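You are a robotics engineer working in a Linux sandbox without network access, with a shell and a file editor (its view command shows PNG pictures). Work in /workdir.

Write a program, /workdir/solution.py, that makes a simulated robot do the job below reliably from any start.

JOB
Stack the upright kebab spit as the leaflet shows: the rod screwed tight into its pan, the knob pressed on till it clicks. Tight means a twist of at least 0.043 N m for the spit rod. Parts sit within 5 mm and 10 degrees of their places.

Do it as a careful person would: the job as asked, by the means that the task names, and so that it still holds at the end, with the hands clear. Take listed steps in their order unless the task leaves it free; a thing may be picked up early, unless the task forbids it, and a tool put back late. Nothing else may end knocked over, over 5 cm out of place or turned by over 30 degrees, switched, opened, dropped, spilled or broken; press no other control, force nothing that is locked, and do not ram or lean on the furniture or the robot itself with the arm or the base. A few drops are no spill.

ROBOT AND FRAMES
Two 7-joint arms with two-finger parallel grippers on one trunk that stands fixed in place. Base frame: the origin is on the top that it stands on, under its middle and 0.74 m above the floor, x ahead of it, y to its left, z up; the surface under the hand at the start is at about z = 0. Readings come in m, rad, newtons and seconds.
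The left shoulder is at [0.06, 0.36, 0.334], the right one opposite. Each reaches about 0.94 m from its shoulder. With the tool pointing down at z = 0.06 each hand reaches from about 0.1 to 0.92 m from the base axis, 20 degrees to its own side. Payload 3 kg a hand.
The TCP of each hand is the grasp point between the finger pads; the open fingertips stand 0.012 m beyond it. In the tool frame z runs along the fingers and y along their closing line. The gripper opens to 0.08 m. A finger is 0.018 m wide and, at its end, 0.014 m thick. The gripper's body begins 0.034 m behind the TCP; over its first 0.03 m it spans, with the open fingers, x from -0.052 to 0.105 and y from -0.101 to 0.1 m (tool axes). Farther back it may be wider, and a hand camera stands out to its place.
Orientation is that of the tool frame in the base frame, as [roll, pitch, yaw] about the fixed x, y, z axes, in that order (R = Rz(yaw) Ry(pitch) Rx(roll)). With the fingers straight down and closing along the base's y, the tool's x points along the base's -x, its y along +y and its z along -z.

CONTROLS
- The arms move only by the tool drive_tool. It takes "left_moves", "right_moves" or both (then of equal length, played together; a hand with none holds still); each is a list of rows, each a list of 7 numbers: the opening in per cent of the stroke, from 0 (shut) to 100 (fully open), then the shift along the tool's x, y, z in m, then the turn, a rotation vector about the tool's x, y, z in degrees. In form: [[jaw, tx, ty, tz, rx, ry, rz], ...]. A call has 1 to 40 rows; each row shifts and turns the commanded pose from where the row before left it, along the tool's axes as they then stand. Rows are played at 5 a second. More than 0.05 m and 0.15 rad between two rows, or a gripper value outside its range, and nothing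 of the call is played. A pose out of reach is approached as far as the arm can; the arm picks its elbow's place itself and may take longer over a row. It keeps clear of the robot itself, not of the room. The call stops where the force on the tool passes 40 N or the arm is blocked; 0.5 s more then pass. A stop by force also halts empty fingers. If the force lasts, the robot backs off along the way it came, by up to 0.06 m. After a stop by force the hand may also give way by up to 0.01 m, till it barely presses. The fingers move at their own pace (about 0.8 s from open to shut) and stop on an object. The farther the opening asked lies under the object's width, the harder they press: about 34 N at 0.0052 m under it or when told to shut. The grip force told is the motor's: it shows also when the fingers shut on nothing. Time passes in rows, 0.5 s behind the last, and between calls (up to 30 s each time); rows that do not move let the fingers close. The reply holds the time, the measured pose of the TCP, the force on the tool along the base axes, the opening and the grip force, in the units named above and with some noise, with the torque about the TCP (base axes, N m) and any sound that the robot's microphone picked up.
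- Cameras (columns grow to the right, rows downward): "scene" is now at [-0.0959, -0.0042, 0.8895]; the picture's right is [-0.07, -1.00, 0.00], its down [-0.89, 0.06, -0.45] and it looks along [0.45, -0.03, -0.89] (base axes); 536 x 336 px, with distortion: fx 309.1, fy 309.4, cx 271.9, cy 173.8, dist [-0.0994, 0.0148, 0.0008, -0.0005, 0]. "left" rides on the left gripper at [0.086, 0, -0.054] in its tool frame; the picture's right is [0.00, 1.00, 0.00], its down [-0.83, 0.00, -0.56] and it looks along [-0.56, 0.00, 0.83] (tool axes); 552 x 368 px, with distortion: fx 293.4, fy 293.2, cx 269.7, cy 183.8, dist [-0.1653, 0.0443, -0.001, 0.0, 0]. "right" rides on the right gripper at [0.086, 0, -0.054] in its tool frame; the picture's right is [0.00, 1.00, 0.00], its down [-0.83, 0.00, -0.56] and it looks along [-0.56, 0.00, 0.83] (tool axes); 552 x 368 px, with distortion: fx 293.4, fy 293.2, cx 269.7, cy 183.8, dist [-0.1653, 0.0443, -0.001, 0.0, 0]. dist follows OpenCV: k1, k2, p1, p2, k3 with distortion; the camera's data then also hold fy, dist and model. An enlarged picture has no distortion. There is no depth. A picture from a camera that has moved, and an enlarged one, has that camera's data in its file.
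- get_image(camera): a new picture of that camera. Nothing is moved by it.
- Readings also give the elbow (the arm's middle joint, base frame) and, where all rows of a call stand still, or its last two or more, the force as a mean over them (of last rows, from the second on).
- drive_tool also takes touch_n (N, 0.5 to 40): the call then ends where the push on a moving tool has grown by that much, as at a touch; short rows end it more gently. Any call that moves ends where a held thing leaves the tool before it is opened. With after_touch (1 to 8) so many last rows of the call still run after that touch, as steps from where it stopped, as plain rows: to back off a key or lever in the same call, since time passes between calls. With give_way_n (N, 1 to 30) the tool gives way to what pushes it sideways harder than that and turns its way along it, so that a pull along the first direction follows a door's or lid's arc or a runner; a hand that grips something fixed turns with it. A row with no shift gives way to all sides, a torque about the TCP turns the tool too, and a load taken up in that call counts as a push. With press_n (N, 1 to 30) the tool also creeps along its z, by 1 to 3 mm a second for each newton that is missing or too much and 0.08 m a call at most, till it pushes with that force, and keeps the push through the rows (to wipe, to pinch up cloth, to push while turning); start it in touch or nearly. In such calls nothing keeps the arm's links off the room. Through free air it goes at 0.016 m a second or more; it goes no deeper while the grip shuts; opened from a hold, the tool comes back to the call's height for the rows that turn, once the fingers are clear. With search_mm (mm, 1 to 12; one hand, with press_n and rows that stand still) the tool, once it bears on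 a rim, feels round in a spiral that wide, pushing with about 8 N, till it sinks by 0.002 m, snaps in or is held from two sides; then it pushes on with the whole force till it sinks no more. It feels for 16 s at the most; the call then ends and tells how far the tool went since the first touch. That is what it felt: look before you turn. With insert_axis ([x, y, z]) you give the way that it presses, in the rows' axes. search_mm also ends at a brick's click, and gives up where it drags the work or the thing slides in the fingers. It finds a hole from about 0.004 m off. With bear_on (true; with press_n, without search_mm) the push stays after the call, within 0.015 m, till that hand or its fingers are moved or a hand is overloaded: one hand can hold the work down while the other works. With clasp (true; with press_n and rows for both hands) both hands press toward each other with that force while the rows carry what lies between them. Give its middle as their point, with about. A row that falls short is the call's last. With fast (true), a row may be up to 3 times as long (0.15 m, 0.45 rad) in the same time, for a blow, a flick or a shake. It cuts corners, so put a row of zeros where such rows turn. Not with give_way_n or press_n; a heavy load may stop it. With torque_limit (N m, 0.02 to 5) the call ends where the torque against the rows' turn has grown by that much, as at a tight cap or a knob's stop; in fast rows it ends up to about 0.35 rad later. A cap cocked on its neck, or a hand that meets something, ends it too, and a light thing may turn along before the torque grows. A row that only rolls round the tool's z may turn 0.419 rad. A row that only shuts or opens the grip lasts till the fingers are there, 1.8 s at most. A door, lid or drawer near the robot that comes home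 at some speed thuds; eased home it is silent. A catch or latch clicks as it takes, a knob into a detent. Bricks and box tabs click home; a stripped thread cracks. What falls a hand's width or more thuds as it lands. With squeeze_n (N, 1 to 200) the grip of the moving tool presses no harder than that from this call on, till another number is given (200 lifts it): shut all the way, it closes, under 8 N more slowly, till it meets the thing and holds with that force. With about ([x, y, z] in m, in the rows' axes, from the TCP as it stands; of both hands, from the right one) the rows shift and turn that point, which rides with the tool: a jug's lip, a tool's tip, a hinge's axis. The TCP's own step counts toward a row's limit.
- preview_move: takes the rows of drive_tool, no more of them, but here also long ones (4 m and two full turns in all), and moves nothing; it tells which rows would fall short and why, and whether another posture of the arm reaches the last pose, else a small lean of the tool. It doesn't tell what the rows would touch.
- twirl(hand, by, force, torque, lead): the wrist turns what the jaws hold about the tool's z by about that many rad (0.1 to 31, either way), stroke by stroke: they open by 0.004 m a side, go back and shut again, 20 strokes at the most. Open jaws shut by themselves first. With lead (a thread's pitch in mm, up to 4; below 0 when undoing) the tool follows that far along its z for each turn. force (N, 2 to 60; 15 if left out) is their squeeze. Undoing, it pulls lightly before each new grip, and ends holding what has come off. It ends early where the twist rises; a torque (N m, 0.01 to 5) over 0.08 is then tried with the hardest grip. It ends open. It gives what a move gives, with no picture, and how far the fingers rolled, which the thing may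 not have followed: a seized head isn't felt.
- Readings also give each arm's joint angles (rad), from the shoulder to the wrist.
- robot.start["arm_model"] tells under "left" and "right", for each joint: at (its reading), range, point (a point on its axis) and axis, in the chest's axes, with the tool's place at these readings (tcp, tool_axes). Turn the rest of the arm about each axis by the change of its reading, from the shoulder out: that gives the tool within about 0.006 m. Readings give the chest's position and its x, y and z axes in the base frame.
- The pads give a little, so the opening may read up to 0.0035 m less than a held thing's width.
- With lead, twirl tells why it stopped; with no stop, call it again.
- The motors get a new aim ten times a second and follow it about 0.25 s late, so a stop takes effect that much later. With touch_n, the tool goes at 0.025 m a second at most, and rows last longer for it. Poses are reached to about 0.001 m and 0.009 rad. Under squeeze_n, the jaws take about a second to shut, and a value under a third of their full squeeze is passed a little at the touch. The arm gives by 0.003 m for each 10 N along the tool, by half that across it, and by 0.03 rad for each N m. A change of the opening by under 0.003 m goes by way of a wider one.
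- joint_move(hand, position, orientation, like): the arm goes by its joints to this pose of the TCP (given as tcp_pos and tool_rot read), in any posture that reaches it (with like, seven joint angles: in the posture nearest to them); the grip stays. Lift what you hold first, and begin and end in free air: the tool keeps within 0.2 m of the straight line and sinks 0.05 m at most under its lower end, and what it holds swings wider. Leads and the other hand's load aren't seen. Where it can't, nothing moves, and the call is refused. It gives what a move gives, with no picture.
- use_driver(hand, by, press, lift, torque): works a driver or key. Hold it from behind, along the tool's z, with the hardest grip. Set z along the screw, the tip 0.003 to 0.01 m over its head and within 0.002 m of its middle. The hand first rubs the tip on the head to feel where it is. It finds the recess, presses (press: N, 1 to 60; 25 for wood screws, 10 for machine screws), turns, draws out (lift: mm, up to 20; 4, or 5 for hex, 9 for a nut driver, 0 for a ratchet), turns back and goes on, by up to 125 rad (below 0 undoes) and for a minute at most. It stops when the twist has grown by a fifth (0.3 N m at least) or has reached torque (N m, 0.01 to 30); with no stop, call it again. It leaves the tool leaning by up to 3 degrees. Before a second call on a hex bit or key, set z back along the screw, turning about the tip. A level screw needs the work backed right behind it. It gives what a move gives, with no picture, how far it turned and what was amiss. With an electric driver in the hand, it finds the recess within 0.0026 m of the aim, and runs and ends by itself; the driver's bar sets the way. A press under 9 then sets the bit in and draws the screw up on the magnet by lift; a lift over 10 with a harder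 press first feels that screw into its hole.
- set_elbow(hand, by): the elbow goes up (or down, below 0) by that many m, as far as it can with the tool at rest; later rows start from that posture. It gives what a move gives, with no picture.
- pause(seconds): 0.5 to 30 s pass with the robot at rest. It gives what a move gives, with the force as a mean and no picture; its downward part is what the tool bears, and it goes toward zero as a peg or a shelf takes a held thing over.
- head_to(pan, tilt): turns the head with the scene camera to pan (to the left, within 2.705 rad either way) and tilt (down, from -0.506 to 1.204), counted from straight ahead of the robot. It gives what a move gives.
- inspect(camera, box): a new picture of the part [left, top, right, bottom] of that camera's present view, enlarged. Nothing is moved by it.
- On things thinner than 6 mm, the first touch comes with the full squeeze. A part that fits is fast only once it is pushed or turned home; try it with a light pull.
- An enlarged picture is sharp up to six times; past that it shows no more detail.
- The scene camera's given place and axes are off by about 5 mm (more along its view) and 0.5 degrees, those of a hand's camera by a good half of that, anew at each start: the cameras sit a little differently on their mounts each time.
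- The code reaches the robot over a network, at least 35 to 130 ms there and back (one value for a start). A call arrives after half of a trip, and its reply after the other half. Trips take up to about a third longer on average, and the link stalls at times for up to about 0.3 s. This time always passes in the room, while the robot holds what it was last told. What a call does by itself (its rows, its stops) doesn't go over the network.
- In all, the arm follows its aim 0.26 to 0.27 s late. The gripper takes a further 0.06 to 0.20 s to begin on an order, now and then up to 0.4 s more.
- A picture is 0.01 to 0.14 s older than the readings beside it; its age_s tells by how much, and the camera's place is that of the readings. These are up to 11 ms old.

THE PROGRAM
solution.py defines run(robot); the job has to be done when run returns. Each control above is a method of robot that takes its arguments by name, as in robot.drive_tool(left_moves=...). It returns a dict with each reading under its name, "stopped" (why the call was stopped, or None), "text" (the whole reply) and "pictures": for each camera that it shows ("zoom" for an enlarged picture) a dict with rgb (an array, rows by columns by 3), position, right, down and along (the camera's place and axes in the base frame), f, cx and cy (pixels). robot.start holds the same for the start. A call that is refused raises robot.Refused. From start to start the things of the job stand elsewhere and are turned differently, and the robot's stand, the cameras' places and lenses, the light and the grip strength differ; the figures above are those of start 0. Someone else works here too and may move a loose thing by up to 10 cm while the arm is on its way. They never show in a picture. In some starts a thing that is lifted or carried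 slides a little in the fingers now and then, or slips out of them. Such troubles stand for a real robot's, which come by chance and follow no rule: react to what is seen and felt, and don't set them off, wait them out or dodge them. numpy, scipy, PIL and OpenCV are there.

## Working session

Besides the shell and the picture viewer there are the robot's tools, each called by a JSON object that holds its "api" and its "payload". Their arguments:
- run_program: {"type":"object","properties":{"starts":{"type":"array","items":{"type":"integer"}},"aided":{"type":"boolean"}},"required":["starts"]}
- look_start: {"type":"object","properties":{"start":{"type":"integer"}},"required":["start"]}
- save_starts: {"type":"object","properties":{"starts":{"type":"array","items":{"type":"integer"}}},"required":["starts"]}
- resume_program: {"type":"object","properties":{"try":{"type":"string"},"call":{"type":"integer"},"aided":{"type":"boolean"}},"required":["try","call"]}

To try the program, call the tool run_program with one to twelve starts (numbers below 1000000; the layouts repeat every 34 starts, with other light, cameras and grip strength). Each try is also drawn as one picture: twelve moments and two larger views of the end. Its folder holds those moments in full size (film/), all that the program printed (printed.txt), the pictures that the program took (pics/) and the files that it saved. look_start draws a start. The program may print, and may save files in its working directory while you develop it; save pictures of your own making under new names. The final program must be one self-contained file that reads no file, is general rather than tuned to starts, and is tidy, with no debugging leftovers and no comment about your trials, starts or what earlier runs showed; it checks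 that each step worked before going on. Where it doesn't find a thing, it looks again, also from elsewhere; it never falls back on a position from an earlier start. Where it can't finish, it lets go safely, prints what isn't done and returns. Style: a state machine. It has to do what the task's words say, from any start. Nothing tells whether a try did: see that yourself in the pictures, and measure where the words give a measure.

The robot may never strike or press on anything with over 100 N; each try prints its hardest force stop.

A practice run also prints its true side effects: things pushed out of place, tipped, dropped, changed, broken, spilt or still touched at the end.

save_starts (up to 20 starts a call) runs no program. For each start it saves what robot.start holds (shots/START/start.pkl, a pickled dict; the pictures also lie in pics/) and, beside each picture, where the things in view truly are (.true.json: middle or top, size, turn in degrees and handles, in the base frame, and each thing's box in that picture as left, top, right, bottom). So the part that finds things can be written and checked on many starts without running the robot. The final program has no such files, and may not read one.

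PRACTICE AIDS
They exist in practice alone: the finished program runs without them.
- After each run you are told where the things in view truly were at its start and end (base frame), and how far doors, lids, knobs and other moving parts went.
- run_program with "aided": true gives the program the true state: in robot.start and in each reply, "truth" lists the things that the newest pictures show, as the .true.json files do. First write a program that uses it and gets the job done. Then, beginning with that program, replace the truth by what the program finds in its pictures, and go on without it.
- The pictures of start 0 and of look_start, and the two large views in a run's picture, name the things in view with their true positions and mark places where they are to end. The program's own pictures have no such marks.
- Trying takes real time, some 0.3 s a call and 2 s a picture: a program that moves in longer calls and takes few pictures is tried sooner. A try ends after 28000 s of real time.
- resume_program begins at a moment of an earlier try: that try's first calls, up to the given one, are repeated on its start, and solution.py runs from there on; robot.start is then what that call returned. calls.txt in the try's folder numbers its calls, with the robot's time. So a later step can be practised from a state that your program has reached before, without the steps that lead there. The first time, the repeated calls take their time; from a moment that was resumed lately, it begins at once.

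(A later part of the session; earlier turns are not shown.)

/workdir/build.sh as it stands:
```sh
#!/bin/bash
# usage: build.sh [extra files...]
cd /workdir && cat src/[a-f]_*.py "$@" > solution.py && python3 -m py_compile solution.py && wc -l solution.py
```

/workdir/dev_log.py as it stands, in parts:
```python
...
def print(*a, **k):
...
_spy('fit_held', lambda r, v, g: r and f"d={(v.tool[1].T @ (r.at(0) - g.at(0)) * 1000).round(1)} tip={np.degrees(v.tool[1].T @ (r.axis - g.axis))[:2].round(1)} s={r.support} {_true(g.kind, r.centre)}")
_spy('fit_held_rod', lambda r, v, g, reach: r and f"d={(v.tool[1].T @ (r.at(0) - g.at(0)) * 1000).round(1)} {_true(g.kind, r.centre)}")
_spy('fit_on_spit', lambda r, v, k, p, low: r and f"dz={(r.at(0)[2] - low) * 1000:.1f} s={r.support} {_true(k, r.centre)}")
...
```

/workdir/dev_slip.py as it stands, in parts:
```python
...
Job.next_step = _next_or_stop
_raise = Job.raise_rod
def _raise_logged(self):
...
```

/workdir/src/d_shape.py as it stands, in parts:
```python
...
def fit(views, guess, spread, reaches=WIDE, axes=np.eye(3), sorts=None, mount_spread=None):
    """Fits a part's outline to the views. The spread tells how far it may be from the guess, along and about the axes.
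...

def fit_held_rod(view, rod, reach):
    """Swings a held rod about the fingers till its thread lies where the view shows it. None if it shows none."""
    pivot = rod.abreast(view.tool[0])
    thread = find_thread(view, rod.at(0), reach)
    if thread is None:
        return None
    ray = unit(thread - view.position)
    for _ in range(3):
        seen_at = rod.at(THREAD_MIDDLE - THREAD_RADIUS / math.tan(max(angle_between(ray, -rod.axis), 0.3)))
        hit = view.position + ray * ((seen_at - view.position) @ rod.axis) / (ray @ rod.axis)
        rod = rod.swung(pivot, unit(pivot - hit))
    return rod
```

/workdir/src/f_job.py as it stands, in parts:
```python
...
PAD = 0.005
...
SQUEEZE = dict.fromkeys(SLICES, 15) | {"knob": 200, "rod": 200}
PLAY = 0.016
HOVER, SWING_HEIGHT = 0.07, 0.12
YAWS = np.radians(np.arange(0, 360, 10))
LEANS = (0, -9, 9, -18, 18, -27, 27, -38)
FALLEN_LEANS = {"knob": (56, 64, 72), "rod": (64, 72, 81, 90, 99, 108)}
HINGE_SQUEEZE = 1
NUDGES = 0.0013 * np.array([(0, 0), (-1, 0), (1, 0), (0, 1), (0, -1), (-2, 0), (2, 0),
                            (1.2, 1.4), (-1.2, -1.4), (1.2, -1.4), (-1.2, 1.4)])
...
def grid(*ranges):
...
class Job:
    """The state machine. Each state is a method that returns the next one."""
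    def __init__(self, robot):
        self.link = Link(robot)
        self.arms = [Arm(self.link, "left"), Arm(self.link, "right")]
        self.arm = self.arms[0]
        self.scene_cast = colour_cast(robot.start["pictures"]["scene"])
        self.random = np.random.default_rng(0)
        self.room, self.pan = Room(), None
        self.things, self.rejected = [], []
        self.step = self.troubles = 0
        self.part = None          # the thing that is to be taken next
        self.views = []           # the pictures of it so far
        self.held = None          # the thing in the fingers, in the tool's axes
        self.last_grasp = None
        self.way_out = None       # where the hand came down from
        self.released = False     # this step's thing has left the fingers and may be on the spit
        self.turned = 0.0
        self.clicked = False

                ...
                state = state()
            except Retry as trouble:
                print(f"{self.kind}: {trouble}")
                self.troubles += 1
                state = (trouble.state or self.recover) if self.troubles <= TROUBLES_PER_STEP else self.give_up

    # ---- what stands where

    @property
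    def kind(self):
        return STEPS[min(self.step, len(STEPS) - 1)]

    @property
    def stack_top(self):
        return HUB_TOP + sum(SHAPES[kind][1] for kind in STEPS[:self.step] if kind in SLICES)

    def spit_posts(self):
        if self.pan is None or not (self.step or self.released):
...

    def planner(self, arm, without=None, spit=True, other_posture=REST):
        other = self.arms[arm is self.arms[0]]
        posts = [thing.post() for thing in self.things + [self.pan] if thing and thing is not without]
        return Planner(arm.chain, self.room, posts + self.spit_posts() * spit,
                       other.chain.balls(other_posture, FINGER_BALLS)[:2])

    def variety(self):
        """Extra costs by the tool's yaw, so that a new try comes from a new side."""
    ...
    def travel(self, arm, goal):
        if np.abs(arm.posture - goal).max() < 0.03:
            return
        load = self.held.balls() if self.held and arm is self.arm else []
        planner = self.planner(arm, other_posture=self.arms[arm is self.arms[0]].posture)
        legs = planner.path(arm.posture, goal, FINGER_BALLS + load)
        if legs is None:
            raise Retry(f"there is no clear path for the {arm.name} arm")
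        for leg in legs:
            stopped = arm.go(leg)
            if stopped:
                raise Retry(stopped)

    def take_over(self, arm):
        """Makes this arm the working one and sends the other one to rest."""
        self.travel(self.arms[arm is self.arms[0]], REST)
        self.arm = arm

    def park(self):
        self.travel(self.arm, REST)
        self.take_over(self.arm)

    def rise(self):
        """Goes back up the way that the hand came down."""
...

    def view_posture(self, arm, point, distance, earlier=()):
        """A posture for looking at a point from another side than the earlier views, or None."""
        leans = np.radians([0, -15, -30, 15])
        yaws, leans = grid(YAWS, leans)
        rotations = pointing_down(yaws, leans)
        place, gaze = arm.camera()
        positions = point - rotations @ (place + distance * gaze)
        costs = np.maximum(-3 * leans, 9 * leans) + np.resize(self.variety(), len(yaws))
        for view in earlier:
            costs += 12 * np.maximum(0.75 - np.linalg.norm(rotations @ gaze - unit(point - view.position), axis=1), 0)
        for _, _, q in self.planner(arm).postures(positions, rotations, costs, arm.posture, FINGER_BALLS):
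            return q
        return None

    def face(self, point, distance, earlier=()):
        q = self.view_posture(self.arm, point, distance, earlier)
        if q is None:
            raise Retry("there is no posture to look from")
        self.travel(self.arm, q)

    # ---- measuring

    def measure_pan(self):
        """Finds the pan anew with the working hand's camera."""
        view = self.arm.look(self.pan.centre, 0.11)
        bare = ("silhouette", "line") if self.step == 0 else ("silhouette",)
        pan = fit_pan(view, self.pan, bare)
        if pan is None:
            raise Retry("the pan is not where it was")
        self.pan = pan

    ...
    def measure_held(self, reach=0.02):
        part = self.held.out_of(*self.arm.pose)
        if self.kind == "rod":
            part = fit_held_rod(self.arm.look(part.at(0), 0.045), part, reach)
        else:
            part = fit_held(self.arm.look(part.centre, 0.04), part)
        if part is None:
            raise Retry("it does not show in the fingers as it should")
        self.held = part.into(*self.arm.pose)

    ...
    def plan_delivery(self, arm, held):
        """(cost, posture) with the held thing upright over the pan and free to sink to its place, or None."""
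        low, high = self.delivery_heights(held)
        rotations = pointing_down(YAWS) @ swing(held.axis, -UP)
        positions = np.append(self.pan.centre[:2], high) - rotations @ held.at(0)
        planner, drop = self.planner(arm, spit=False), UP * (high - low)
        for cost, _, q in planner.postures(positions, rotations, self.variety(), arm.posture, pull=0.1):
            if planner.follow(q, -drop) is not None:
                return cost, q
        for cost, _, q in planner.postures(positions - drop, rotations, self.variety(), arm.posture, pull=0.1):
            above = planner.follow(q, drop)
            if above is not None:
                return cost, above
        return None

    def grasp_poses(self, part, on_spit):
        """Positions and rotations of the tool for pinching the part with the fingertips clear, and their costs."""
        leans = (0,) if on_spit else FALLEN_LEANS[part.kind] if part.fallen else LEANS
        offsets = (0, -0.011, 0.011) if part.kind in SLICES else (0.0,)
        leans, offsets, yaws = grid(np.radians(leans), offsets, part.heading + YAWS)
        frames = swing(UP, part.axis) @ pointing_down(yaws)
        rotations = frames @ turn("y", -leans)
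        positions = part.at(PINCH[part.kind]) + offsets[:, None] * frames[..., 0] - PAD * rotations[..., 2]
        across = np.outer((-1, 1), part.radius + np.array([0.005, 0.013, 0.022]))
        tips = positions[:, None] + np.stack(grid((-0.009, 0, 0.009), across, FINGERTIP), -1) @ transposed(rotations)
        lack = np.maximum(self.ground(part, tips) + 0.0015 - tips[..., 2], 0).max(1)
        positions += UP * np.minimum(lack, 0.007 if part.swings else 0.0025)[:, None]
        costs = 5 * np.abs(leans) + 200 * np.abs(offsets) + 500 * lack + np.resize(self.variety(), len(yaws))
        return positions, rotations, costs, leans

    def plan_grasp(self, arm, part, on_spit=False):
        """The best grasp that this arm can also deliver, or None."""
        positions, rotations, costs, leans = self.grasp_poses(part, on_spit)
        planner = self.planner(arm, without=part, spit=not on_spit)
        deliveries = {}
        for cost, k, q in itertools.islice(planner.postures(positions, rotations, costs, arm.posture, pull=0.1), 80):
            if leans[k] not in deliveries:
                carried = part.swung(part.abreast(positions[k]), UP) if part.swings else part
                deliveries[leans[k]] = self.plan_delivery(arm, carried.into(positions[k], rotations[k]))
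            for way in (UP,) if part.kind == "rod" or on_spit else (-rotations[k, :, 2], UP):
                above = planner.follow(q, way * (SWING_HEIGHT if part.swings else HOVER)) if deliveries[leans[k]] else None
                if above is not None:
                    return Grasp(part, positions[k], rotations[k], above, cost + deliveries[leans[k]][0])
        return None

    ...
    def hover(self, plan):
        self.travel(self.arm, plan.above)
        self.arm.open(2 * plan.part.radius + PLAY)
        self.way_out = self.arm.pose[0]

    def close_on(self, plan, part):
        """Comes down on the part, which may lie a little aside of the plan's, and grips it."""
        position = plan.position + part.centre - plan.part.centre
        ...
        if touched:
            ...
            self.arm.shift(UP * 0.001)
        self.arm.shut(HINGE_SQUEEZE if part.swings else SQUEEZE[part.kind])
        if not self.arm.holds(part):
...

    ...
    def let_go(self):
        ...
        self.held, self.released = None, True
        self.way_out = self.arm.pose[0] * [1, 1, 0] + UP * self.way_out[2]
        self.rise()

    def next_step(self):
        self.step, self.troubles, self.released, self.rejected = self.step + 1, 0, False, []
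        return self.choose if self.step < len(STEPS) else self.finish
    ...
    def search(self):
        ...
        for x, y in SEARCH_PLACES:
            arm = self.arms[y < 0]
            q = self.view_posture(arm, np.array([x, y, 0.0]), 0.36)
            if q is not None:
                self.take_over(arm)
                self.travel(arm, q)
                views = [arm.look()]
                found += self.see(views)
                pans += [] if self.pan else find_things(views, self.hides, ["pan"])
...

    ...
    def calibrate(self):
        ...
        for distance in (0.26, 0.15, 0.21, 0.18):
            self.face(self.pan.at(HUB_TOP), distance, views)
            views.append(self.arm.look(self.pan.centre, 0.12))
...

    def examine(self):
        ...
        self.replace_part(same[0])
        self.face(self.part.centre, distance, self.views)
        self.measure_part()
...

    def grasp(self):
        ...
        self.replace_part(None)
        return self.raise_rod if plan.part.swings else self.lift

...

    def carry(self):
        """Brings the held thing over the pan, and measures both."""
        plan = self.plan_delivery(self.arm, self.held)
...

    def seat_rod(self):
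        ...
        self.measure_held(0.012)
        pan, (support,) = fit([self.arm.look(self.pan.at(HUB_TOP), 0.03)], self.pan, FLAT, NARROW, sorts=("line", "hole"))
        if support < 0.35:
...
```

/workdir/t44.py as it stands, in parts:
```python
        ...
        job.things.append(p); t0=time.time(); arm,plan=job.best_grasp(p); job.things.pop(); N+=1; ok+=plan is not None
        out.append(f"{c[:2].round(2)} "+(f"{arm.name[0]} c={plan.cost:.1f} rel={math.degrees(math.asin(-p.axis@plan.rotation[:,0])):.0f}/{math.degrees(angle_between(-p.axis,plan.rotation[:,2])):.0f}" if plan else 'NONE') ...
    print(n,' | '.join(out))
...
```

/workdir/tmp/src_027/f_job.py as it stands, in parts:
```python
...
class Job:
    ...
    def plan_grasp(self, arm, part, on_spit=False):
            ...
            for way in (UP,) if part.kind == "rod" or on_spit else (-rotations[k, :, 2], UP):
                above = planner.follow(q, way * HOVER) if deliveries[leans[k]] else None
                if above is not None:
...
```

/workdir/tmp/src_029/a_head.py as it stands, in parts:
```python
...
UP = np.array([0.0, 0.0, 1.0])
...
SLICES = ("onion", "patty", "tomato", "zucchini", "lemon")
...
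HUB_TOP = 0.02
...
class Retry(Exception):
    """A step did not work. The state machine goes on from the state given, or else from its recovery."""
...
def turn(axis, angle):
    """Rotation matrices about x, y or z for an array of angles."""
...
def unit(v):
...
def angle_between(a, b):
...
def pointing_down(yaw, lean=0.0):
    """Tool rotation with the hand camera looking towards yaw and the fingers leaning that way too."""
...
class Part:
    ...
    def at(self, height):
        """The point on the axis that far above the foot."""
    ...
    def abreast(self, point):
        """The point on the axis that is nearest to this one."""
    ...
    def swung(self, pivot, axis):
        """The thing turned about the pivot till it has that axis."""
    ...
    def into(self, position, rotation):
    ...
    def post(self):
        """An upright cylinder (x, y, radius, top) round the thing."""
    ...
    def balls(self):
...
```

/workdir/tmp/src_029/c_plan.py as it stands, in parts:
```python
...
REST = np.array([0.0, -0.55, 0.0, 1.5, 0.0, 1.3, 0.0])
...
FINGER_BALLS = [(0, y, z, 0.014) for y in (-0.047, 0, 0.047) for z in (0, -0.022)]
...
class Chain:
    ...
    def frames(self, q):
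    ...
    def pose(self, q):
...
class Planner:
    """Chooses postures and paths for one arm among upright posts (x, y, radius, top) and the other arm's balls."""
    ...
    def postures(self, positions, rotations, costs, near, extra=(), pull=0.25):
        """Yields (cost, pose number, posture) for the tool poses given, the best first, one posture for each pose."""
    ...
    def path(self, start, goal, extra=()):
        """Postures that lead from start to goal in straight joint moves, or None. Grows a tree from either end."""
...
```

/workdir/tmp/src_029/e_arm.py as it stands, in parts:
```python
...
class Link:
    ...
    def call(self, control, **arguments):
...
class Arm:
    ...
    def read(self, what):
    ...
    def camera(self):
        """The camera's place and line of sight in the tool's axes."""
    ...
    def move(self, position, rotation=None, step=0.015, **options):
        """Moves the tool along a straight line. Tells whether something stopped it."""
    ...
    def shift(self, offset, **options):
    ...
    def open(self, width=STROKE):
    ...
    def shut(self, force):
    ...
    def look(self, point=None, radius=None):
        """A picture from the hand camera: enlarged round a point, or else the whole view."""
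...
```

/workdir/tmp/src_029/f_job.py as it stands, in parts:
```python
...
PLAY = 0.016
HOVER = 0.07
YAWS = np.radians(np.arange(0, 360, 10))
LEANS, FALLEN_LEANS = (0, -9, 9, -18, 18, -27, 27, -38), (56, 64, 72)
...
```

```bash
cd /workdir && cat > dev_hinge.py <<'E'


def _hinge(self):
    a = self.arm; p0, r0 = a.pose
    def show(tag):
        a.look(); print('  HINGE', tag, a.read('width'), a.read('finger_force'), [(t['centre'], t['tilt']) for t in TRUTH[0] if t['name'] == 'spit rod'])
    for f in (1, 3):
        a.open(.02); a.shut(f); print('squeeze', f, a.read('width'), a.read('finger_force')); self.link.call('pause', seconds=2); print('   ', a.read('width'), a.read('finger_force'))
        a.shut(f); print('   ', a.read('width'), a.read('finger_force'))
    a.shut(200)
    for w in (.0084, .008, .0078, .0076, .0074, .007, .0065):
        a.open(.02); a.open(w); self.link.call('pause', seconds=1); print('ask', w, a.read('width'), a.read('finger_force'))
    w = {69: .0077, 70: .0074, 36: .0077}.get(69 if self.pan.centre[1] < .05 else 70)
    a.open(.02); a.open(w); self.link.call('pause', seconds=1)
    a.shift(UP * .1); show('lifted')
    for k in range(1, 6):
        a.move(a.pose[0], r0 @ turn('y', -k * .2)); show(f'{math.degrees(k * .2):.0f}')
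    a.move(a.pose[0], r0); show('back')
    return None
Job.lift = _hinge
E
./build.sh dev_log.py dev_hinge.py
```

```text
1675 solution.py
```

{"api": "run_program", "payload": {"starts": [69,70], "aided": true}}

```text
start 69: the program ran to its end; ended at 141 s after 89 calls; force stops 0; side effects: sp rod is still touched; picture: runs/031_start69/film.png
truly, at the start (base frame, m): spit drip pan middle [0.339, -0.057, 0.01], turned -3.0 degrees; onion slice middle [0.564, -0.319, 0.007], turned 138.0 degrees; kefta patty middle [0.485, 0.245, 0.015], turned -14.0 degrees; tomato slice middle [0.177, -0.061, 0.006], turned 176.0 degrees; kefta patty middle [0.258, 0.136, 0.017], turned 178.0 degrees; zucchini slice middle [0.376, -0.277, 0.015], turned -94.0 degrees; kefta patty middle [0.12, 0.13, 0.009], turned 23.0 degrees; lemon slice middle [0.477, -0.198, 0.006], turned 92.0 degrees; spit rod middle [0.43, 0.334, 0.075], turned -80.0 degrees; spit knob middle [0.476, 0.019, 0.015], turned 57.0 degrees; leaflet middle [0.619, -0.04, 0.133], turned -90.0 degrees; rod holder middle [0.43, 0.334, 0.02], turned -80.0 degrees; meat board middle [0.37, 0.18, 0.004], turned -90.0 degrees; vegetable board middle [0.372, -0.299, 0.004], turned -72.0 degrees
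truly, at the end (base frame, m): spit drip pan middle [0.339, -0.057, 0.01], turned -3.0 degrees; onion slice middle [0.564, -0.319, 0.007], turned 138.0 degrees; kefta patty middle [0.485, 0.245, 0.015], turned -14.0 degrees; tomato slice middle [0.177, -0.061, 0.006], turned 176.0 degrees; kefta patty middle [0.258, 0.136, 0.017], turned 178.0 degrees; zucchini slice middle [0.376, -0.277, 0.015], turned -94.0 degrees; kefta patty middle [0.12, 0.13, 0.009], turned 23.0 degrees; lemon slice middle [0.477, -0.198, 0.006], turned 92.0 degrees; spit rod middle [0.424, 0.334, 0.175], turned -75.0 degrees; spit knob middle [0.476, 0.019, 0.015], turned 57.0 degrees; rod holder middle [0.43, 0.334, 0.02], turned -80.0 degrees; meat board middle [0.37, 0.18, 0.004], turned -90.0 degrees; second left window handle middle [0.779, -0.465, 0.637], turned to 0.0 degrees (shut 0.0, open 90.0); leaflet middle [0.619, -0.04, 0.133], turned -90.0 degrees; second left window sash middle [0.853, -0.211, 0.775], turned to 0.0 degrees (shut 0.0, open 80.0)
truly, parts that move: window sash turns from 0 (shut) to 80 (open) degrees: 0 at the start, 0 to 0 on the way, 0 at the end; second left window sash turns from 0 (shut) to 80 (open) degrees: 0 at the start, 0 to 0 on the way, 0 at the end; second left window handle turns from 0 (shut) to 90 (open) degrees: 0 at the start, 0 to 0 on the way, 0 at the end

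start 70: the program ran to its end; ended at 141 s after 94 calls; force stops 0; side effects: sp rod is still touched; picture: runs/031_start70/film.png
truly, at the start (base frame, m): spit drip pan middle [0.356, 0.097, 0.01], turned -95.0 degrees; onion slice middle [0.311, -0.208, 0.015], turned 134.0 degrees; kefta patty middle [0.227, 0.277, 0.015], turned 55.0 degrees; tomato slice middle [0.17, -0.049, 0.006], turned -125.0 degrees; kefta patty middle [0.286, 0.407, 0.009], turned 48.0 degrees; zucchini slice middle [0.099, -0.137, 0.007], turned 117.0 degrees; kefta patty middle [0.149, 0.091, 0.009], turned -1.0 degrees; lemon slice middle [0.5, -0.232, 0.006], turned 57.0 degrees; spit rod middle [0.434, 0.406, 0.075], turned -76.0 degrees; spit knob middle [0.485, 0.12, 0.015], turned 65.0 degrees; leaflet middle [0.619, 0.06, 0.133], turned -90.0 degrees; rod holder middle [0.434, 0.406, 0.02], turned -76.0 degrees; meat board middle [0.37, 0.28, 0.004], turned -90.0 degrees; vegetable board middle [0.339, -0.162, 0.004], turned -91.0 degrees
truly, at the end (base frame, m): spit drip pan middle [0.356, 0.097, 0.01], turned -95.0 degrees; onion slice middle [0.311, -0.208, 0.015], turned 134.0 degrees; kefta patty middle [0.227, 0.277, 0.015], turned 55.0 degrees; tomato slice middle [0.17, -0.049, 0.006], turned -125.0 degrees; kefta patty middle [0.286, 0.407, 0.009], turned 48.0 degrees; zucchini slice middle [0.099, -0.137, 0.007], turned 117.0 degrees; kefta patty middle [0.149, 0.091, 0.009], turned -1.0 degrees; lemon slice middle [0.5, -0.232, 0.006], turned 57.0 degrees; spit rod middle [0.433, 0.405, 0.176], turned -76.0 degrees; spit knob middle [0.485, 0.12, 0.015], turned 65.0 degrees; rod holder middle [0.433, 0.406, 0.02], turned -76.0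 degrees; meat board middle [0.37, 0.28, 0.004], turned -90.0 degrees; second left window handle middle [0.779, -0.365, 0.637], turned to 0.0 degrees (shut 0.0, open 90.0); leaflet middle [0.619, 0.06, 0.133], turned -90.0 degrees
truly, parts that move: second left window sash turns from 0 (shut) to 80 (open) degrees: 0 at the start, 0 to 0 on the way, 0 at the end; second left window handle turns from 0 (shut) to 90 (open) degrees: 0 at the start, 0 to 0 on the way, 0 at the end
```

```bash
cd /workdir && for s in 69 70; do echo == $s; sed -n '/HOVER/,$p' runs/031_start$s/log.txt | cut -c1-210 | head -34; done
```

```text
== 69
  HOVER rod left lean=0 cost=1.7 z=0.1120
      fit_loose rod [0.43   0.3329 0.075 ] tilt 0.0 s=[0.68 0.87 0.8 ] err [ 0.  -1.1  0. ] tilt 0
squeeze 1 0.0075 17.8
    0.0075 18.4
    0.0075 17.6
squeeze 3 0.0079 12.7
    0.0079 13.1
    0.0079 12.3
ask 0.0084 0.0091 0.0
ask 0.008 0.008 0.0
ask 0.0078 0.0087 0.1
ask 0.0076 0.0077 1.6
ask 0.0074 0.0079 0.1
ask 0.007 0.0074 17.3
ask 0.0065 0.0076 17.0
  HINGE lifted 0.0078 2.1 [([0.433, 0.333, 0.175], 2)]
  HINGE 11 0.0078 2.1 [([0.442, 0.334, 0.176], 9)]
  HINGE 23 0.0078 2.0 [([0.45, 0.334, 0.179], 20)]
  HINGE 34 0.0077 1.5 [([0.456, 0.334, 0.182], 30)]
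  HINGE 46 0.0077 1.9 [([0.461, 0.334, 0.188], 39)]
  HINGE 57 0.0077 1.6 [([0.465, 0.334, 0.191], 46)]
  HINGE back 0.0077 2.1 [([0.424, 0.334, 0.175], 13)]
== 70
  HOVER rod left lean=0 cost=1.6 z=0.1120
      fit_loose rod [0.4334 0.4055 0.075 ] tilt 0.0 s=[0.87 0.88 0.89] err [-0.6 -0.5  0. ] tilt 0
squeeze 1 0.0075 24.8
    0.0077 2.8
    0.0077 2.4
squeeze 3 0.0073 24.3
    0.0075 3.5
    0.0075 3.1
ask 0.0084 0.009 0.0
ask 0.008 0.008 1.0
ask 0.0078 0.0077 0.1
ask 0.0076 0.008 0.1
ask 0.0074 0.0074 18.9
ask 0.007 0.0078 1.9
ask 0.0065 0.0078 5.1
  HINGE lifted 0.0076 18.7 [([0.433, 0.406, 0.176], 0)]
  HINGE 11 0.0076 18.5 [([0.441, 0.408, 0.177], 11)]
  HINGE 23 0.0076 19.0 [([0.449, 0.408, 0.179], 23)]
  HINGE 34 0.0076 18.4 [([0.457, 0.41, 0.183], 34)]
    [grasp] drive_tool t=137.0 p=[0.4338 0.4054 0.2179] F=[ 0.2  0.7 -0.4] w=0.0076 foot=0.1271 [142.7 320.7]  ["left hand out of reach, approached as far as the arm can: row 1 (row 1: the arm would meet the ro
  HINGE 46 0.0076 19.5 [([0.458, 0.41, 0.183], 36)]
    [grasp] drive_tool t=138.0 p=[0.4339 0.4055 0.218 ] F=[ 0.3  0.6 -0.3] w=0.0076 foot=0.1272 [142.8 320.9]  ["left hand out of reach, approached as far as the arm can: row 1 (row 1: the arm would meet the ro
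  HINGE 57 0.0076 18.6 [([0.458, 0.41, 0.183], 36)]
  HINGE back 0.0076 18.9 [([0.433, 0.405, 0.176], 0)]
```

```bash
cd /workdir && for d in runs/02[3-7]_*; do echo -n "$(basename $d): "; grep -m1 "seat_rod.*TOUCH" $d/log.txt | grep -o "foot=[0-9.]*" | tr '\n' ' '; grep "fit_held" $d/log.txt | sed 's/.* d=\[\([^]]*\)\].*/\1/' | awk '{printf "%s ", $3}'; echo; done; for d in runs/020_*; do echo -n "$(basename $d): "; grep -ci "slip" $d/printed.txt $d/log.txt 2>/dev/null | tr '\n' ' '; echo; done
```

```text
023_start34: foot=0.0198 -0. -0. -0.1 1.1 0.3 0.8 -0.5 0.5 0.4 -0.2 
024_start35: foot=0.0199 -0. 0. -0. 0.2 -0.8 0.7 -0.6 6.6 0.4 -0.4 
024_start36: foot=0.0201 -0. 0. -1. 0.4 0. -0.6 -0.3 0.3 -0.4 -0.9 
024_start37: foot=0.0201 -0.2 0. 5.2 0.6 0. -0.2 -0.7 0. -0.3 -0.3 
024_start38: foot=0.0200 0. 0. -1. 0.5 -0.3 0.8 -1. 0.4 -0.3 -0.3 
024_start39: foot=0.0201 -0. -0. -0.5 0.6 0.2 0.5 -0.3 -0.2 0.8 -0.2 
024_start40: foot=0.0200 -0.2 0.1 -0.5 -0.4 -0.3 -0.8 -0.4 -0.3 -0.7 -0.3 
025_start39: 
026_start39: 
027_start41: foot=0.0203 -0. 0. -0.2 0.5 -0.5 0.7 -0.2 -0.2 -0.1 -0.6 
027_start42: foot=0.0200 -0. -0. -1.5 0.3 0.1 0.1 -1. -0.2 -0.5 -0.9 
027_start43: foot=0.0198 -0. 0. -0.4 -0.4 -0.4 -0.4 -0.4 0.8 -0.7 -0.6 
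027_start44: foot=0.0202 0. -0. -0.5 0.3 -0.4 0.8 -0.4 -0.1 -0. -0.2 
027_start45: foot=0.0200 -0. 0. -0.6 0.3 -0.3 0.5 -0.7 -0.8 -0.3 -0.6 
027_start46: foot=0.0202 -0. 0.1 -0.3 -0.5 -0.5 0.3 -0.1 -0.2 -0.4 -0.9 
027_start47: foot=0.0201 -0. 0. -1.4 -0.2 0. 0.6 -0.9 0.5 -0.5 -0.1 
027_start48: foot=0.0203 -0. 0. -0.8 0.2 -0.6 0.6 -1.1 0. -0.3 -1.2 
020_start0: runs/020_start0/printed.txt:0 runs/020_start0/log.txt:0 
020_start1: runs/020_start1/printed.txt:0 runs/020_start1/log.txt:0 
020_start2: runs/020_start2/printed.txt:0 runs/020_start2/log.txt:0 
020_start3: runs/020_start3/printed.txt:0 runs/020_start3/log.txt:0 
020_start5: runs/020_start5/printed.txt:0 runs/020_start5/log.txt:0 
020_start7: runs/020_start7/printed.txt:0 runs/020_start7/log.txt:0 grep: runs/025_start39/log.txt: No such file or directory
grep: runs/025_start39/log.txt: No such file or directory
grep: runs/026_start39/log.txt: No such file or directory
grep: runs/026_start39/log.txt: No such file or directory
```

```bash
cd /workdir && python3 - <<'E'
p='src/a_head.py'; s=open(p).read()
a=s.index('    @property\n    def swings'); b=s.index('    @property\n    def heading')
s=s[:a]+s[b:]
open(p,'w').write(s)
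p='src/f_job.py'; s=open(p).read()
def rep(a,b,n=1):
    global s
    assert s.count(a)==n,(a,s.count(a)); s=s.replace(a,b)
rep('''FALLEN_LEANS = {"knob": (56, 64, 72), "rod": (64, 72, 81, 90, 99, 108)}
HINGE_SQUEEZE = 1
''','''FALLEN_LEANS = (56, 64, 72, -81, -90)
''')
rep("HOVER, SWING_HEIGHT = 0.07, 0.12\n","HOVER = 0.07\n")
rep("way * (SWING_HEIGHT if part.swings else HOVER))","way * HOVER)")
rep('''        leans = (0,) if on_spit else FALLEN_LEANS[part.kind] if part.fallen else LEANS
        offsets = (0, -0.011, 0.011) if part.kind in SLICES else (0.0,)
''','''        fallen_rod = part.fallen and part.kind == "rod"
        leans = (0,) if on_spit else FALLEN_LEANS if part.fallen else LEANS
        offsets = (0, -0.011, 0.011) if part.kind in SLICES else (0, 0.014, 0.028) if fallen_rod else (0.0,)
''')
rep("offsets[:, None] * frames[..., 0] - PAD * rotations[..., 2]","offsets[:, None] * frames[..., 2 * fallen_rod] - PAD * rotations[..., 2]")
rep("0.007 if part.swings else 0.0025","0.008 if fallen_rod else 0.0025")
rep("return positions, rotations, costs, leans\n","return positions, rotations, costs, list(zip(leans, offsets))\n")
rep("positions, rotations, costs, leans = self.grasp_poses","positions, rotations, costs, grips = self.grasp_poses")
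rep('''            if leans[k] not in deliveries:
                carried = part.swung(part.abreast(positions[k]), UP) if part.swings else part
                deliveries[leans[k]] = self.plan_delivery(arm, carried.into(positions[k], rotations[k]))
''','''            if grips[k] not in deliveries:
                deliveries[grips[k]] = self.plan_delivery(arm, part.into(positions[k], rotations[k]))
''')
rep("deliveries[leans[k]]","deliveries[grips[k]]",2)
rep("HINGE_SQUEEZE if part.swings else SQUEEZE[part.kind]","SQUEEZE[part.kind]")
a=s.index('        return self.raise_rod if plan.part.swings'); b=s.index('    def carry(')
s=s[:a]+'''        self.rise()
        return self.carry

'''+s[b:]
rep('''        self.arm = self.arms[0]
''','''        self.arm = self.eye = self.arms[0]   # the arm that works and the one that watches, mostly the same
''')
rep('''    def planner(self, arm, without=None, spit=True, other_posture=REST):
        other = self.arms[arm is self.arms[0]]
        posts = [thing.post() for thing in self.things + [self.pan] if thing and thing is not without]
        return Planner(arm.chain, self.room, posts + self.spit_posts() * spit,
                       other.chain.balls(other_posture, FINGER_BALLS)[:2])
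''','''    def other(self, arm):
        return self.arms[arm is self.arms[0]]

    def planner(self, arm, without=None, spit=True, other_rests=False):
        other = self.other(arm)
        posts = [thing.post() for thing in self.things + [self.pan] if thing and thing is not without]
        return Planner(arm.chain, self.room, posts + self.spit_posts() * spit,
                       other.chain.balls(REST if other_rests else other.posture, self.load(other))[:2])

    def load(self, arm):
        """Balls round the arm's fingers and what they hold."""
        return FINGER_BALLS + (self.held.balls() if self.held and arm is self.arm else [])
''')
rep('''        load = self.held.balls() if self.held and arm is self.arm else []
        planner = self.planner(arm, other_posture=self.arms[arm is self.arms[0]].posture)
        legs = planner.path(arm.posture, goal, FINGER_BALLS + load)
''','''        legs = self.planner(arm).path(arm.posture, goal, self.load(arm))
''')
rep('''        self.travel(self.arms[arm is self.arms[0]], REST)
        self.arm = arm

    def park(self):
        self.travel(self.arm, REST)
        self.take_over(self.arm)
''','''        self.travel(self.other(arm), REST)
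        self.arm = self.eye = arm

    def park(self):
        self.travel(self.eye, REST)
        self.travel(self.arm, REST)
        self.take_over(self.arm)
''')
rep("self.planner(arm, spit=False), UP","self.planner(arm, spit=False, other_rests=True), UP")
rep("without=part, spit=not on_spit)","without=part, spit=not on_spit, other_rests=True)")
a=s.index('    def view_posture('); b=s.index('    # ---- measuring')
s=s[:a]+'''    def face(self, point, distance, not_from=()):
        """Brings the watching hand's camera before a point, on another side of it than the places given."""
        yaws, leans = grid(YAWS, np.radians([0, -15, -30, 15]))
        rotations = pointing_down(yaws, leans)
        place, gaze = self.eye.camera()
        positions = point - rotations @ (place + distance * gaze)
        costs = np.maximum(-3 * leans, 9 * leans) + np.resize(self.variety(), len(yaws))
        for place in not_from:
            costs += 12 * np.maximum(0.75 - np.linalg.norm(rotations @ gaze - unit(point - place), axis=1), 0)
        for _, _, q in self.planner(self.eye).postures(positions, rotations, costs, self.eye.posture, FINGER_BALLS):
            return self.travel(self.eye, q)
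        raise Retry("there is no posture to look from")

'''+s[b:]
rep('''            arm = self.arms[y < 0]
            q = self.view_posture(arm, np.array([x, y, 0.0]), 0.36)
            if q is not None:
                self.take_over(arm)
                self.travel(arm, q)
                views = [arm.look()]
''','''            self.take_over(self.arms[y < 0])
            with contextlib.suppress(Retry):
                self.face(np.array([x, y, 0.0]), 0.36)
                views = [self.eye.look()]
''')
rep("self.face(self.pan.at(HUB_TOP), distance, views)","self.face(self.pan.at(HUB_TOP), distance, [view.position for view in views])")
rep("self.face(self.part.centre, distance, self.views)","self.face(self.part.centre, distance, [self.views[0].position])")
rep('''        """Finds the pan anew with the working hand's camera."""
        view = self.arm.look(''','''        view = self.eye.look(''')
rep("fit_held_rod(self.arm.look(part.at(0), 0.045), part, reach)","fit_held_rod(self.eye.look(part.at(0), 0.045), part, self.arm.pose[0], reach)")
rep("fit([self.arm.look(self.pan.at(HUB_TOP), 0.03)]","fit([self.eye.look(self.pan.at(HUB_TOP), 0.03)]")
rep('''        self.way_out = self.arm.pose[0]
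        self.measure_pan()
        self.measure_held()
''','''        position, rotation = self.arm.pose
        self.way_out = position
        if angle_between(rotation[:, 2], -UP) > math.radians(48):
            self.eye = self.other(self.arm)
            self.face(self.pan.at(HUB_TOP), 0.33, position - np.outer((0.05, 0.15), rotation[:, 2]))
        self.measure_pan()
        self.measure_held()
''')
rep('''        """Brings the held thing over the pan, and measures both."""''','''        """Brings the held thing over the pan and measures both; with the other hand's camera if this hand lies flat."""''')
rep('''        self.way_out = self.arm.pose[0] * [1, 1, 0] + UP * self.way_out[2]
        self.rise()
''','''        self.way_out = self.arm.pose[0] * [1, 1, 0] + UP * self.way_out[2]
        self.take_over(self.arm)
        self.rise()
''')
open(p,'w').write(s)
p='src/d_shape.py'; s=open(p).read()
rep("def fit_held_rod(view, rod, reach):","def fit_held_rod(view, rod, fingers, reach):")
rep("rod.abreast(view.tool[0])","rod.abreast(fingers)")
open(p,'w').write(s)
p='dev_log.py'; s=open(p).read()
rep("lambda r, v, g, reach:","lambda r, v, g, f, reach:")
open(p,'w').write(s)
p='dev_slip.py'; s=open(p).read()
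s=s[:s.index('_raise = Job.raise_rod')]
open(p,'w').write(s)
E
sed -i 's/rel={math.degrees(math.asin(-p.axis@plan.rotation\[:,0\])):.0f}\/{math.degrees(angle_between(-p.axis,plan.rotation\[:,2\])):.0f}/rel={math.degrees(math.atan2(-p.axis@plan.rotation[:,0],-p.axis@plan.rotation[:,2])):.0f}/' t44.py; python3 t44.py rod; python3 t44.py knob | tail -8
```

```text
0 [0.37 0.15] r c=11.5 rel=64 1.0s | [0.33 0.19] l c=12.4 rel=72 0.9s | [0.35 0.15] r c=11.5 rel=64 1.0s
1 [0.35 0.09] l c=11.6 rel=64 0.9s | [0.36 0.03] l c=20.7 rel=72 0.9s | [0.47 0.09] l c=12.1 rel=64 0.9s
2 [0.4  0.25] l c=11.6 rel=64 0.8s | [0.41 0.33] l c=12.3 rel=-90 0.7s | [0.39 0.33] l c=14.3 rel=72 0.6s
3 [0.33 0.33] r c=12.0 rel=56 1.6s | [0.29 0.17] l c=14.6 rel=64 0.9s | [0.18 0.24] r c=12.0 rel=-81 1.3s
4 [0.32 0.22] r c=12.3 rel=72 1.7s | [0.29 0.29] NONE 2.0s | [0.27 0.19] r c=12.2 rel=72 2.2s
5 [0.29 0.26] l c=11.9 rel=56 0.8s | [0.31 0.27] l c=11.6 rel=64 0.9s | [0.32 0.13] l c=11.8 rel=72 1.0s
6 [0.4  0.34] l c=11.7 rel=56 0.9s | [0.3  0.23] l c=11.9 rel=56 1.0s | [0.28 0.16] l c=11.8 rel=56 0.9s
7 [0.3  0.21] r c=13.0 rel=-90 1.1s | [0.28 0.16] r c=11.5 rel=64 1.9s | [0.34 0.15] l c=11.8 rel=72 0.7s
8 [0.22 0.26] NONE 0.1s | [0.35 0.1 ] l c=11.5 rel=64 0.5s | [0.26 0.12] r c=12.0 rel=-90 0.8s
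9 [0.36 0.42] r c=12.7 rel=72 0.6s | [0.41 0.36] r c=13.0 rel=-81 0.7s | [0.38 0.41] l c=12.0 rel=56 0.4s
10 [0.28 0.15] l c=12.3 rel=72 0.5s | [0.27 0.22] r c=14.1 rel=-81 0.7s | [0.27 0.21] r c=18.8 rel=-81 2.0s
11 [0.38 0.28] l c=11.6 rel=64 0.5s | [0.48 0.36] l c=14.2 rel=-81 0.4s | [0.48 0.32] l c=13.4 rel=-90 0.2s
12 [0.26 0.29] NONE 0.0s | [0.31 0.35] l c=14.6 rel=56 0.6s | [0.19 0.34] NONE 0.0s
13 [0.31 0.13] l c=12.0 rel=64 0.5s | [0.43 0.11] l c=13.5 rel=-90 0.4s | [0.3  0.22] l c=11.9 rel=56 0.5s
14 [0.34 0.12] r c=11.7 rel=72 0.5s | [0.3 0.2] r c=12.1 rel=-90 0.7s | [0.33 0.17] r c=11.7 rel=72 0.6s
15 [0.23 0.14] l c=21.4 rel=64 0.5s | [0.33 0.26] r c=12.4 rel=72 0.5s | [0.18 0.11] r c=11.7 rel=72 1.0s
16 [0.41 0.25] r c=11.7 rel=64 0.7s | [0.33 0.12] l c=21.1 rel=64 0.5s | [0.48 0.35] l c=12.1 rel=72 0.4s
17 [0.29 0.22] r c=14.9 rel=64 0.7s | [0.36 0.18] l c=23.6 rel=-81 0.5s | [0.29 0.23] l c=11.9 rel=56 0.5s
18 [0.2  0.14] r c=12.7 rel=-90 0.6s | [0.29 0.22] r c=11.9 rel=72 0.6s | [0.29 0.28] r c=14.0 rel=-81 0.4s
19 [0.39 0.14] l c=12.1 rel=72 0.5s | [0.36 0.11] l c=14.6 rel=64 0.8s | [0.35 0.25] l c=11.6 rel=64 0.5s
56 60
13 [ 0.34 -0.11] l c=14.7 rel=-90 0.2s | [ 0.33 -0.16] r c=7.7 rel=56 0.3s | [ 0.32 -0.13] l c=10.1 rel=-90 0.3s
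14 [0.33 0.07] l c=7.2 rel=56 0.3s | [0.42 0.05] l c=7.3 rel=56 0.3s | [ 0.41 -0.01] l c=7.5 rel=56 0.3s
15 [0.41 0.03] l c=7.2 rel=56 0.3s | [ 0.29 -0.07] NONE 0.0s | [0.4  0.01] l c=14.7 rel=-90 0.2s
16 [ 0.34 -0.1 ] l c=7.3 rel=56 0.3s | [ 0.48 -0.29] l c=9.2 rel=-81 0.3s | [ 0.39 -0.28] l c=7.5 rel=56 0.3s
17 [ 0.22 -0.05] r c=8.4 rel=56 0.3s | [ 0.13 -0.1 ] l c=9.0 rel=72 0.4s | [ 0.25 -0.03] NONE 0.0s
18 [ 0.16 -0.04] l c=11.9 rel=-90 0.4s | [0.19 0.  ] NONE 0.0s | [0.17 0.05] r c=11.8 rel=-90 0.5s
19 [ 0.49 -0.14] l c=10.9 rel=56 0.2s | [ 0.43 -0.19] l c=9.0 rel=72 0.3s | [ 0.4  -0.21] l c=7.5 rel=56 0.3s
48 60
```

```bash
cd /workdir && python3 - <<'E'
p='src/f_job.py'; s=open(p).read()
def rep(a,b,n=1):
    global s
    assert s.count(a)==n,(a,s.count(a)); s=s.replace(a,b)
rep('''    def face(self, point, distance, not_from=()):
        """Brings the watching hand's camera before a point, on another side of it than the places given."""
''','''    def view_posture(self, point, distance, not_from=()):
        """A posture for the watching arm to look at a point from another side than the places given, or None."""
''')
rep('''            return self.travel(self.eye, q)
        raise Retry("there is no posture to look from")
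''','''            return q
        return None

    def face(self, point, distance, not_from=()):
        q = self.view_posture(point, distance, not_from)
        if q is None:
            raise Retry("there is no posture to look from")
        self.travel(self.eye, q)
''')
rep('''            with contextlib.suppress(Retry):
                self.face(np.array([x, y, 0.0]), 0.36)
''','''            q = self.view_posture(np.array([x, y, 0.0]), 0.36)
            if q is not None:
                self.travel(self.eye, q)
''')
open(p,'w').write(s)
E
sed -i "s/^SLIPS = .*/SLIPS = {'rod': 1, 'knob': 1}; STOP_AFTER = 'knob'; STEPS = ('rod', 'knob'); TROUBLES_PER_STEP = 6/" dev_slip.py && ./build.sh dev_log.py dev_slip.py
```

```text
1669 solution.py
```

{"api": "run_program", "payload": {"starts": [69,70,72,73], "aided": true}}

```text
start 69: the program ran to its end; ended at 289 s after 163 calls; force stops 0; side effects: none; picture: runs/032_start69/film.png
truly, at the start (base frame, m): spit drip pan middle [0.339, -0.057, 0.01], turned -3.0 degrees; onion slice middle [0.564, -0.319, 0.007], turned 138.0 degrees; kefta patty middle [0.485, 0.245, 0.015], turned -14.0 degrees; tomato slice middle [0.177, -0.061, 0.006], turned 176.0 degrees; kefta patty middle [0.258, 0.136, 0.017], turned 178.0 degrees; zucchini slice middle [0.376, -0.277, 0.015], turned -94.0 degrees; kefta patty middle [0.12, 0.13, 0.009], turned 23.0 degrees; lemon slice middle [0.477, -0.198, 0.006], turned 92.0 degrees; spit rod middle [0.43, 0.334, 0.075], turned -80.0 degrees; spit knob middle [0.476, 0.019, 0.015], turned 57.0 degrees; leaflet middle [0.619, -0.04, 0.133], turned -90.0 degrees; rod holder middle [0.43, 0.334, 0.02], turned -80.0 degrees; meat board middle [0.37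, 0.18, 0.004], turned -90.0 degrees; vegetable board middle [0.372, -0.299, 0.004], turned -72.0 degrees
truly, at the end (base frame, m): spit drip pan middle [0.339, -0.057, 0.01], turned -3.0 degrees; onion slice middle [0.564, -0.319, 0.007], turned 138.0 degrees; kefta patty middle [0.485, 0.245, 0.015], turned -14.0 degrees; tomato slice middle [0.177, -0.061, 0.006], turned 176.0 degrees; kefta patty middle [0.258, 0.136, 0.017], turned 178.0 degrees; zucchini slice middle [0.376, -0.277, 0.015], turned -94.0 degrees; kefta patty middle [0.12, 0.13, 0.009], turned 23.0 degrees; lemon slice middle [0.477, -0.198, 0.006], turned 92.0 degrees; spit rod middle [0.332, 0.055, 0.004], turned 133.0 degrees; spit knob middle [0.476, 0.019, 0.015], turned 57.0 degrees; window sash middle [0.217, 0.653, 0.775], turned to 0.0 degrees (shut 0.0, open 80.0); second left window handle middle [0.779, -0.465, 0.637], turned to 0.0 degrees (shut 0.0, open 90.0); second left window sash middle [0.853, -0.211, 0.775], turned to 0.0 degrees (shut 0.0, open 80.0)
truly, parts that move: window sash turns from 0 (shut) to 80 (open) degrees: 0 at the start, 0 to 0 on the way, 0 at the end; second left window sash turns from 0 (shut) to 80 (open) degrees: 0 at the start, 0 to 0 on the way, 0 at the end; second left window handle turns from 0 (shut) to 90 (open) degrees: 0 at the start, 0 to 0 on the way, 0 at the end
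rod: it slipped from the fingers
rod: it is not on the spit
rod: the fingers met something on their way down
rod: the fingers did not close on it
rod: it is not where it seemed to be
rod: it is not where it seemed to be
rod: it is not where it seemed to be
Not done: rod, knob

start 70: the program ran to its end; ended at 832 s after 460 calls; force stops 0; side effects: none; picture: runs/032_start70/film.png
truly, at the start (base frame, m): spit drip pan middle [0.356, 0.097, 0.01], turned -95.0 degrees; onion slice middle [0.311, -0.208, 0.015], turned 134.0 degrees; kefta patty middle [0.227, 0.277, 0.015], turned 55.0 degrees; tomato slice middle [0.17, -0.049, 0.006], turned -125.0 degrees; kefta patty middle [0.286, 0.407, 0.009], turned 48.0 degrees; zucchini slice middle [0.099, -0.137, 0.007], turned 117.0 degrees; kefta patty middle [0.149, 0.091, 0.009], turned -1.0 degrees; lemon slice middle [0.5, -0.232, 0.006], turned 57.0 degrees; spit rod middle [0.434, 0.406, 0.075], turned -76.0 degrees; spit knob middle [0.485, 0.12, 0.015], turned 65.0 degrees; leaflet middle [0.619, 0.06, 0.133], turned -90.0 degrees; rod holder middle [0.434, 0.406, 0.02], turned -76.0 degrees; meat board middle [0.37, 0.28, 0.004], turned -90.0 degrees; vegetable board middle [0.339, -0.162, 0.004], turned -91.0 degrees
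truly, at the end (base frame, m): spit drip pan middle [0.355, 0.098, 0.01], turned -95.0 degrees; onion slice middle [0.311, -0.208, 0.015], turned 134.0 degrees; kefta patty middle [0.227, 0.277, 0.015], turned 55.0 degrees; tomato slice middle [0.17, -0.049, 0.006], turned -125.0 degrees; kefta patty middle [0.286, 0.407, 0.009], turned 48.0 degrees; zucchini slice middle [0.099, -0.137, 0.007], turned 117.0 degrees; kefta patty middle [0.149, 0.091, 0.009], turned -1.0 degrees; lemon slice middle [0.5, -0.232, 0.006], turned 57.0 degrees; spit rod middle [0.355, 0.098, 0.078], turned 24.0 degrees; spit knob middle [0.417, 0.245, 0.023], turned -30.0 degrees; second left window handle middle [0.779, -0.365, 0.637], turned to 0.0 degrees (shut 0.0, open 90.0)
truly, parts that move: second left window sash turns from 0 (shut) to 80 (open) degrees: 0 at the start, 0 to 0 on the way, 0 at the end; second left window handle turns from 0 (shut) to 90 (open) degrees: 0 at the start, 0 to 0 on the way, 0 at the end
rod: it slipped from the fingers
rod: it is not on the spit
knob: the fingers did not close on it
knob: it slipped from the fingers
knob: it is not on the spit
knob: it does not go in
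knob: it does not go in
knob: it does not go in
knob: it does not go in
Not done: knob

start 72: the program ran to its end; ended at 988 s after 552 calls; force stops 0; side effects: sp knob is still touched; picture: runs/032_start72/film.png
truly, at the start (base frame, m): spit drip pan middle [0.347, 0.041, 0.01], turned 82.0 degrees; onion slice middle [0.417, -0.295, 0.015], turned -141.0 degrees; kefta patty middle [0.189, -0.045, 0.009], turned -98.0 degrees; tomato slice middle [0.265, -0.135, 0.014], turned -35.0 degrees; kefta patty middle [0.182, 0.108, 0.009], turned 133.0 degrees; zucchini slice middle [0.128, -0.193, 0.007], turned -39.0 degrees; kefta patty middle [0.528, 0.362, 0.009], turned -127.0 degrees; lemon slice middle [0.315, -0.352, 0.006], turned 149.0 degrees; spit rod middle [0.282, 0.36, 0.075], turned -65.0 degrees; spit knob middle [0.479, -0.004, 0.015], turned -132.0 degrees; leaflet middle [0.619, 0.01, 0.133], turned -90.0 degrees; rod holder middle [0.282, 0.36, 0.02], turned -65.0 degrees; meat board middle [0.37, 0.23, 0.004], turned -90.0 degrees; vegetable board middle [0.328, -0.213, 0.004], turned -87.0 degrees
truly, at the end (base frame, m): spit drip pan middle [0.322, -0.02, 0.01], turned 80.0 degrees; kefta patty middle [0.189, -0.045, 0.009], turned -98.0 degrees; tomato slice middle [0.265, -0.135, 0.014], turned -35.0 degrees; kefta patty middle [0.181, 0.108, 0.009], turned 134.0 degrees; zucchini slice middle [0.128, -0.193, 0.007], turned -39.0 degrees; kefta patty middle [0.528, 0.362, 0.009], turned -127.0 degrees; spit rod middle [0.322, -0.02, 0.078], turned 30.0 degrees; spit knob middle [0.321, 0.135, 0.173], turned 83.0 degrees; meat board middle [0.37, 0.23, 0.004], turned -90.0 degrees; vegetable board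 middle [0.328, -0.213, 0.004], turned -87.0 degrees; rod holder middle [0.282, 0.36, 0.02], turned -65.0 degrees; leaflet middle [0.619, 0.01, 0.133], turned -90.0 degrees
truly, parts that move: second left window sash turns from 0 (shut) to 80 (open) degrees: 0 at the start, 0 to 0 on the way, 0 at the end; window sash turns from 0 (shut) to 80 (open) degrees: 0 at the start, 0 to 0 on the way, 0 at the end; second left window handle turns from 0 (shut) to 90 (open) degrees: 0 at the start, 0 to 0 on the way, 0 at the end
rod: the pictures of the pan do not agree
rod: it slipped from the fingers
rod: it is not on the spit
knob: it slipped from the fingers
knob: it is not on the spit
knob: it does not go in
knob: it does not go in
knob: it does not go in
knob: it does not go in
knob: it does not go in
Not done: knob

start 73: the program ran to its end; ended at 234 s after 151 calls; force stops 0; side effects: none; picture: runs/032_start73/film.png
truly, at the start (base frame, m): spit drip pan middle [0.297, -0.011, 0.01], turned -88.0 degrees; onion slice middle [0.034, -0.218, 0.007], turned -9.0 degrees; kefta patty middle [0.142, 0.062, 0.009], turned 149.0 degrees; tomato slice middle [0.12, -0.184, 0.006], turned -46.0 degrees; kefta patty middle [0.203, 0.199, 0.017], turned 63.0 degrees; zucchini slice middle [0.309, -0.292, 0.015], turned 109.0 degrees; kefta patty middle [0.497, 0.341, 0.009], turned -82.0 degrees; lemon slice middle [0.42, 0.128, 0.006], turned 99.0 degrees; spit rod middle [0.302, 0.355, 0.075], turned -120.0 degrees; spit knob middle [0.435, 0.035, 0.015], turned -164.0 degrees; leaflet middle [0.572, 0.035, 0.133], turned -91.0 degrees; rod holder middle [0.302, 0.355, 0.02], turned -120.0 degrees; meat board middle [0.32, 0.23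, 0.004], turned -90.0 degrees
truly, at the end (base frame, m): spit drip pan middle [0.297, -0.011, 0.01], turned -88.0 degrees; onion slice middle [0.034, -0.218, 0.007], turned -9.0 degrees; kefta patty middle [0.142, 0.062, 0.009], turned 149.0 degrees; tomato slice middle [0.12, -0.184, 0.006], turned -46.0 degrees; kefta patty middle [0.203, 0.199, 0.017], turned 63.0 degrees; zucchini slice middle [0.309, -0.292, 0.015], turned 109.0 degrees; kefta patty middle [0.497, 0.341, 0.009], turned -82.0 degrees; lemon slice middle [0.42, 0.128, 0.006], turned 99.0 degrees; spit rod middle [0.222, 0.12, 0.004], turned -89.0 degrees; spit knob middle [0.435, 0.035, 0.015], turned -164.0 degrees; second left window handle middle [0.729, -0.414, 0.637], turned to 0.0 degrees (shut 0.0, open 90.0); second left window sash middle [0.803, -0.161, 0.775], turned to 0.0 degrees (shut 0.0, open 80.0)
truly, parts that move: second left window sash turns from 0 (shut) to 80 (open) degrees: 0 at the start, 0 to 0 on the way, 0 at the end; second left window handle turns from 0 (shut) to 90 (open) degrees: 0 at the start, 0 to 0 on the way, 0 at the end
rod: it slipped from the fingers
rod: it is not on the spit
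rod: it does not meet the pan's hub
rod: there is no way to bring it over the pan
rod: there is no way to bring it over the pan
rod: there is no way to bring it over the pan
rod: there is no way to bring it over the pan
Not done: rod, knob
```

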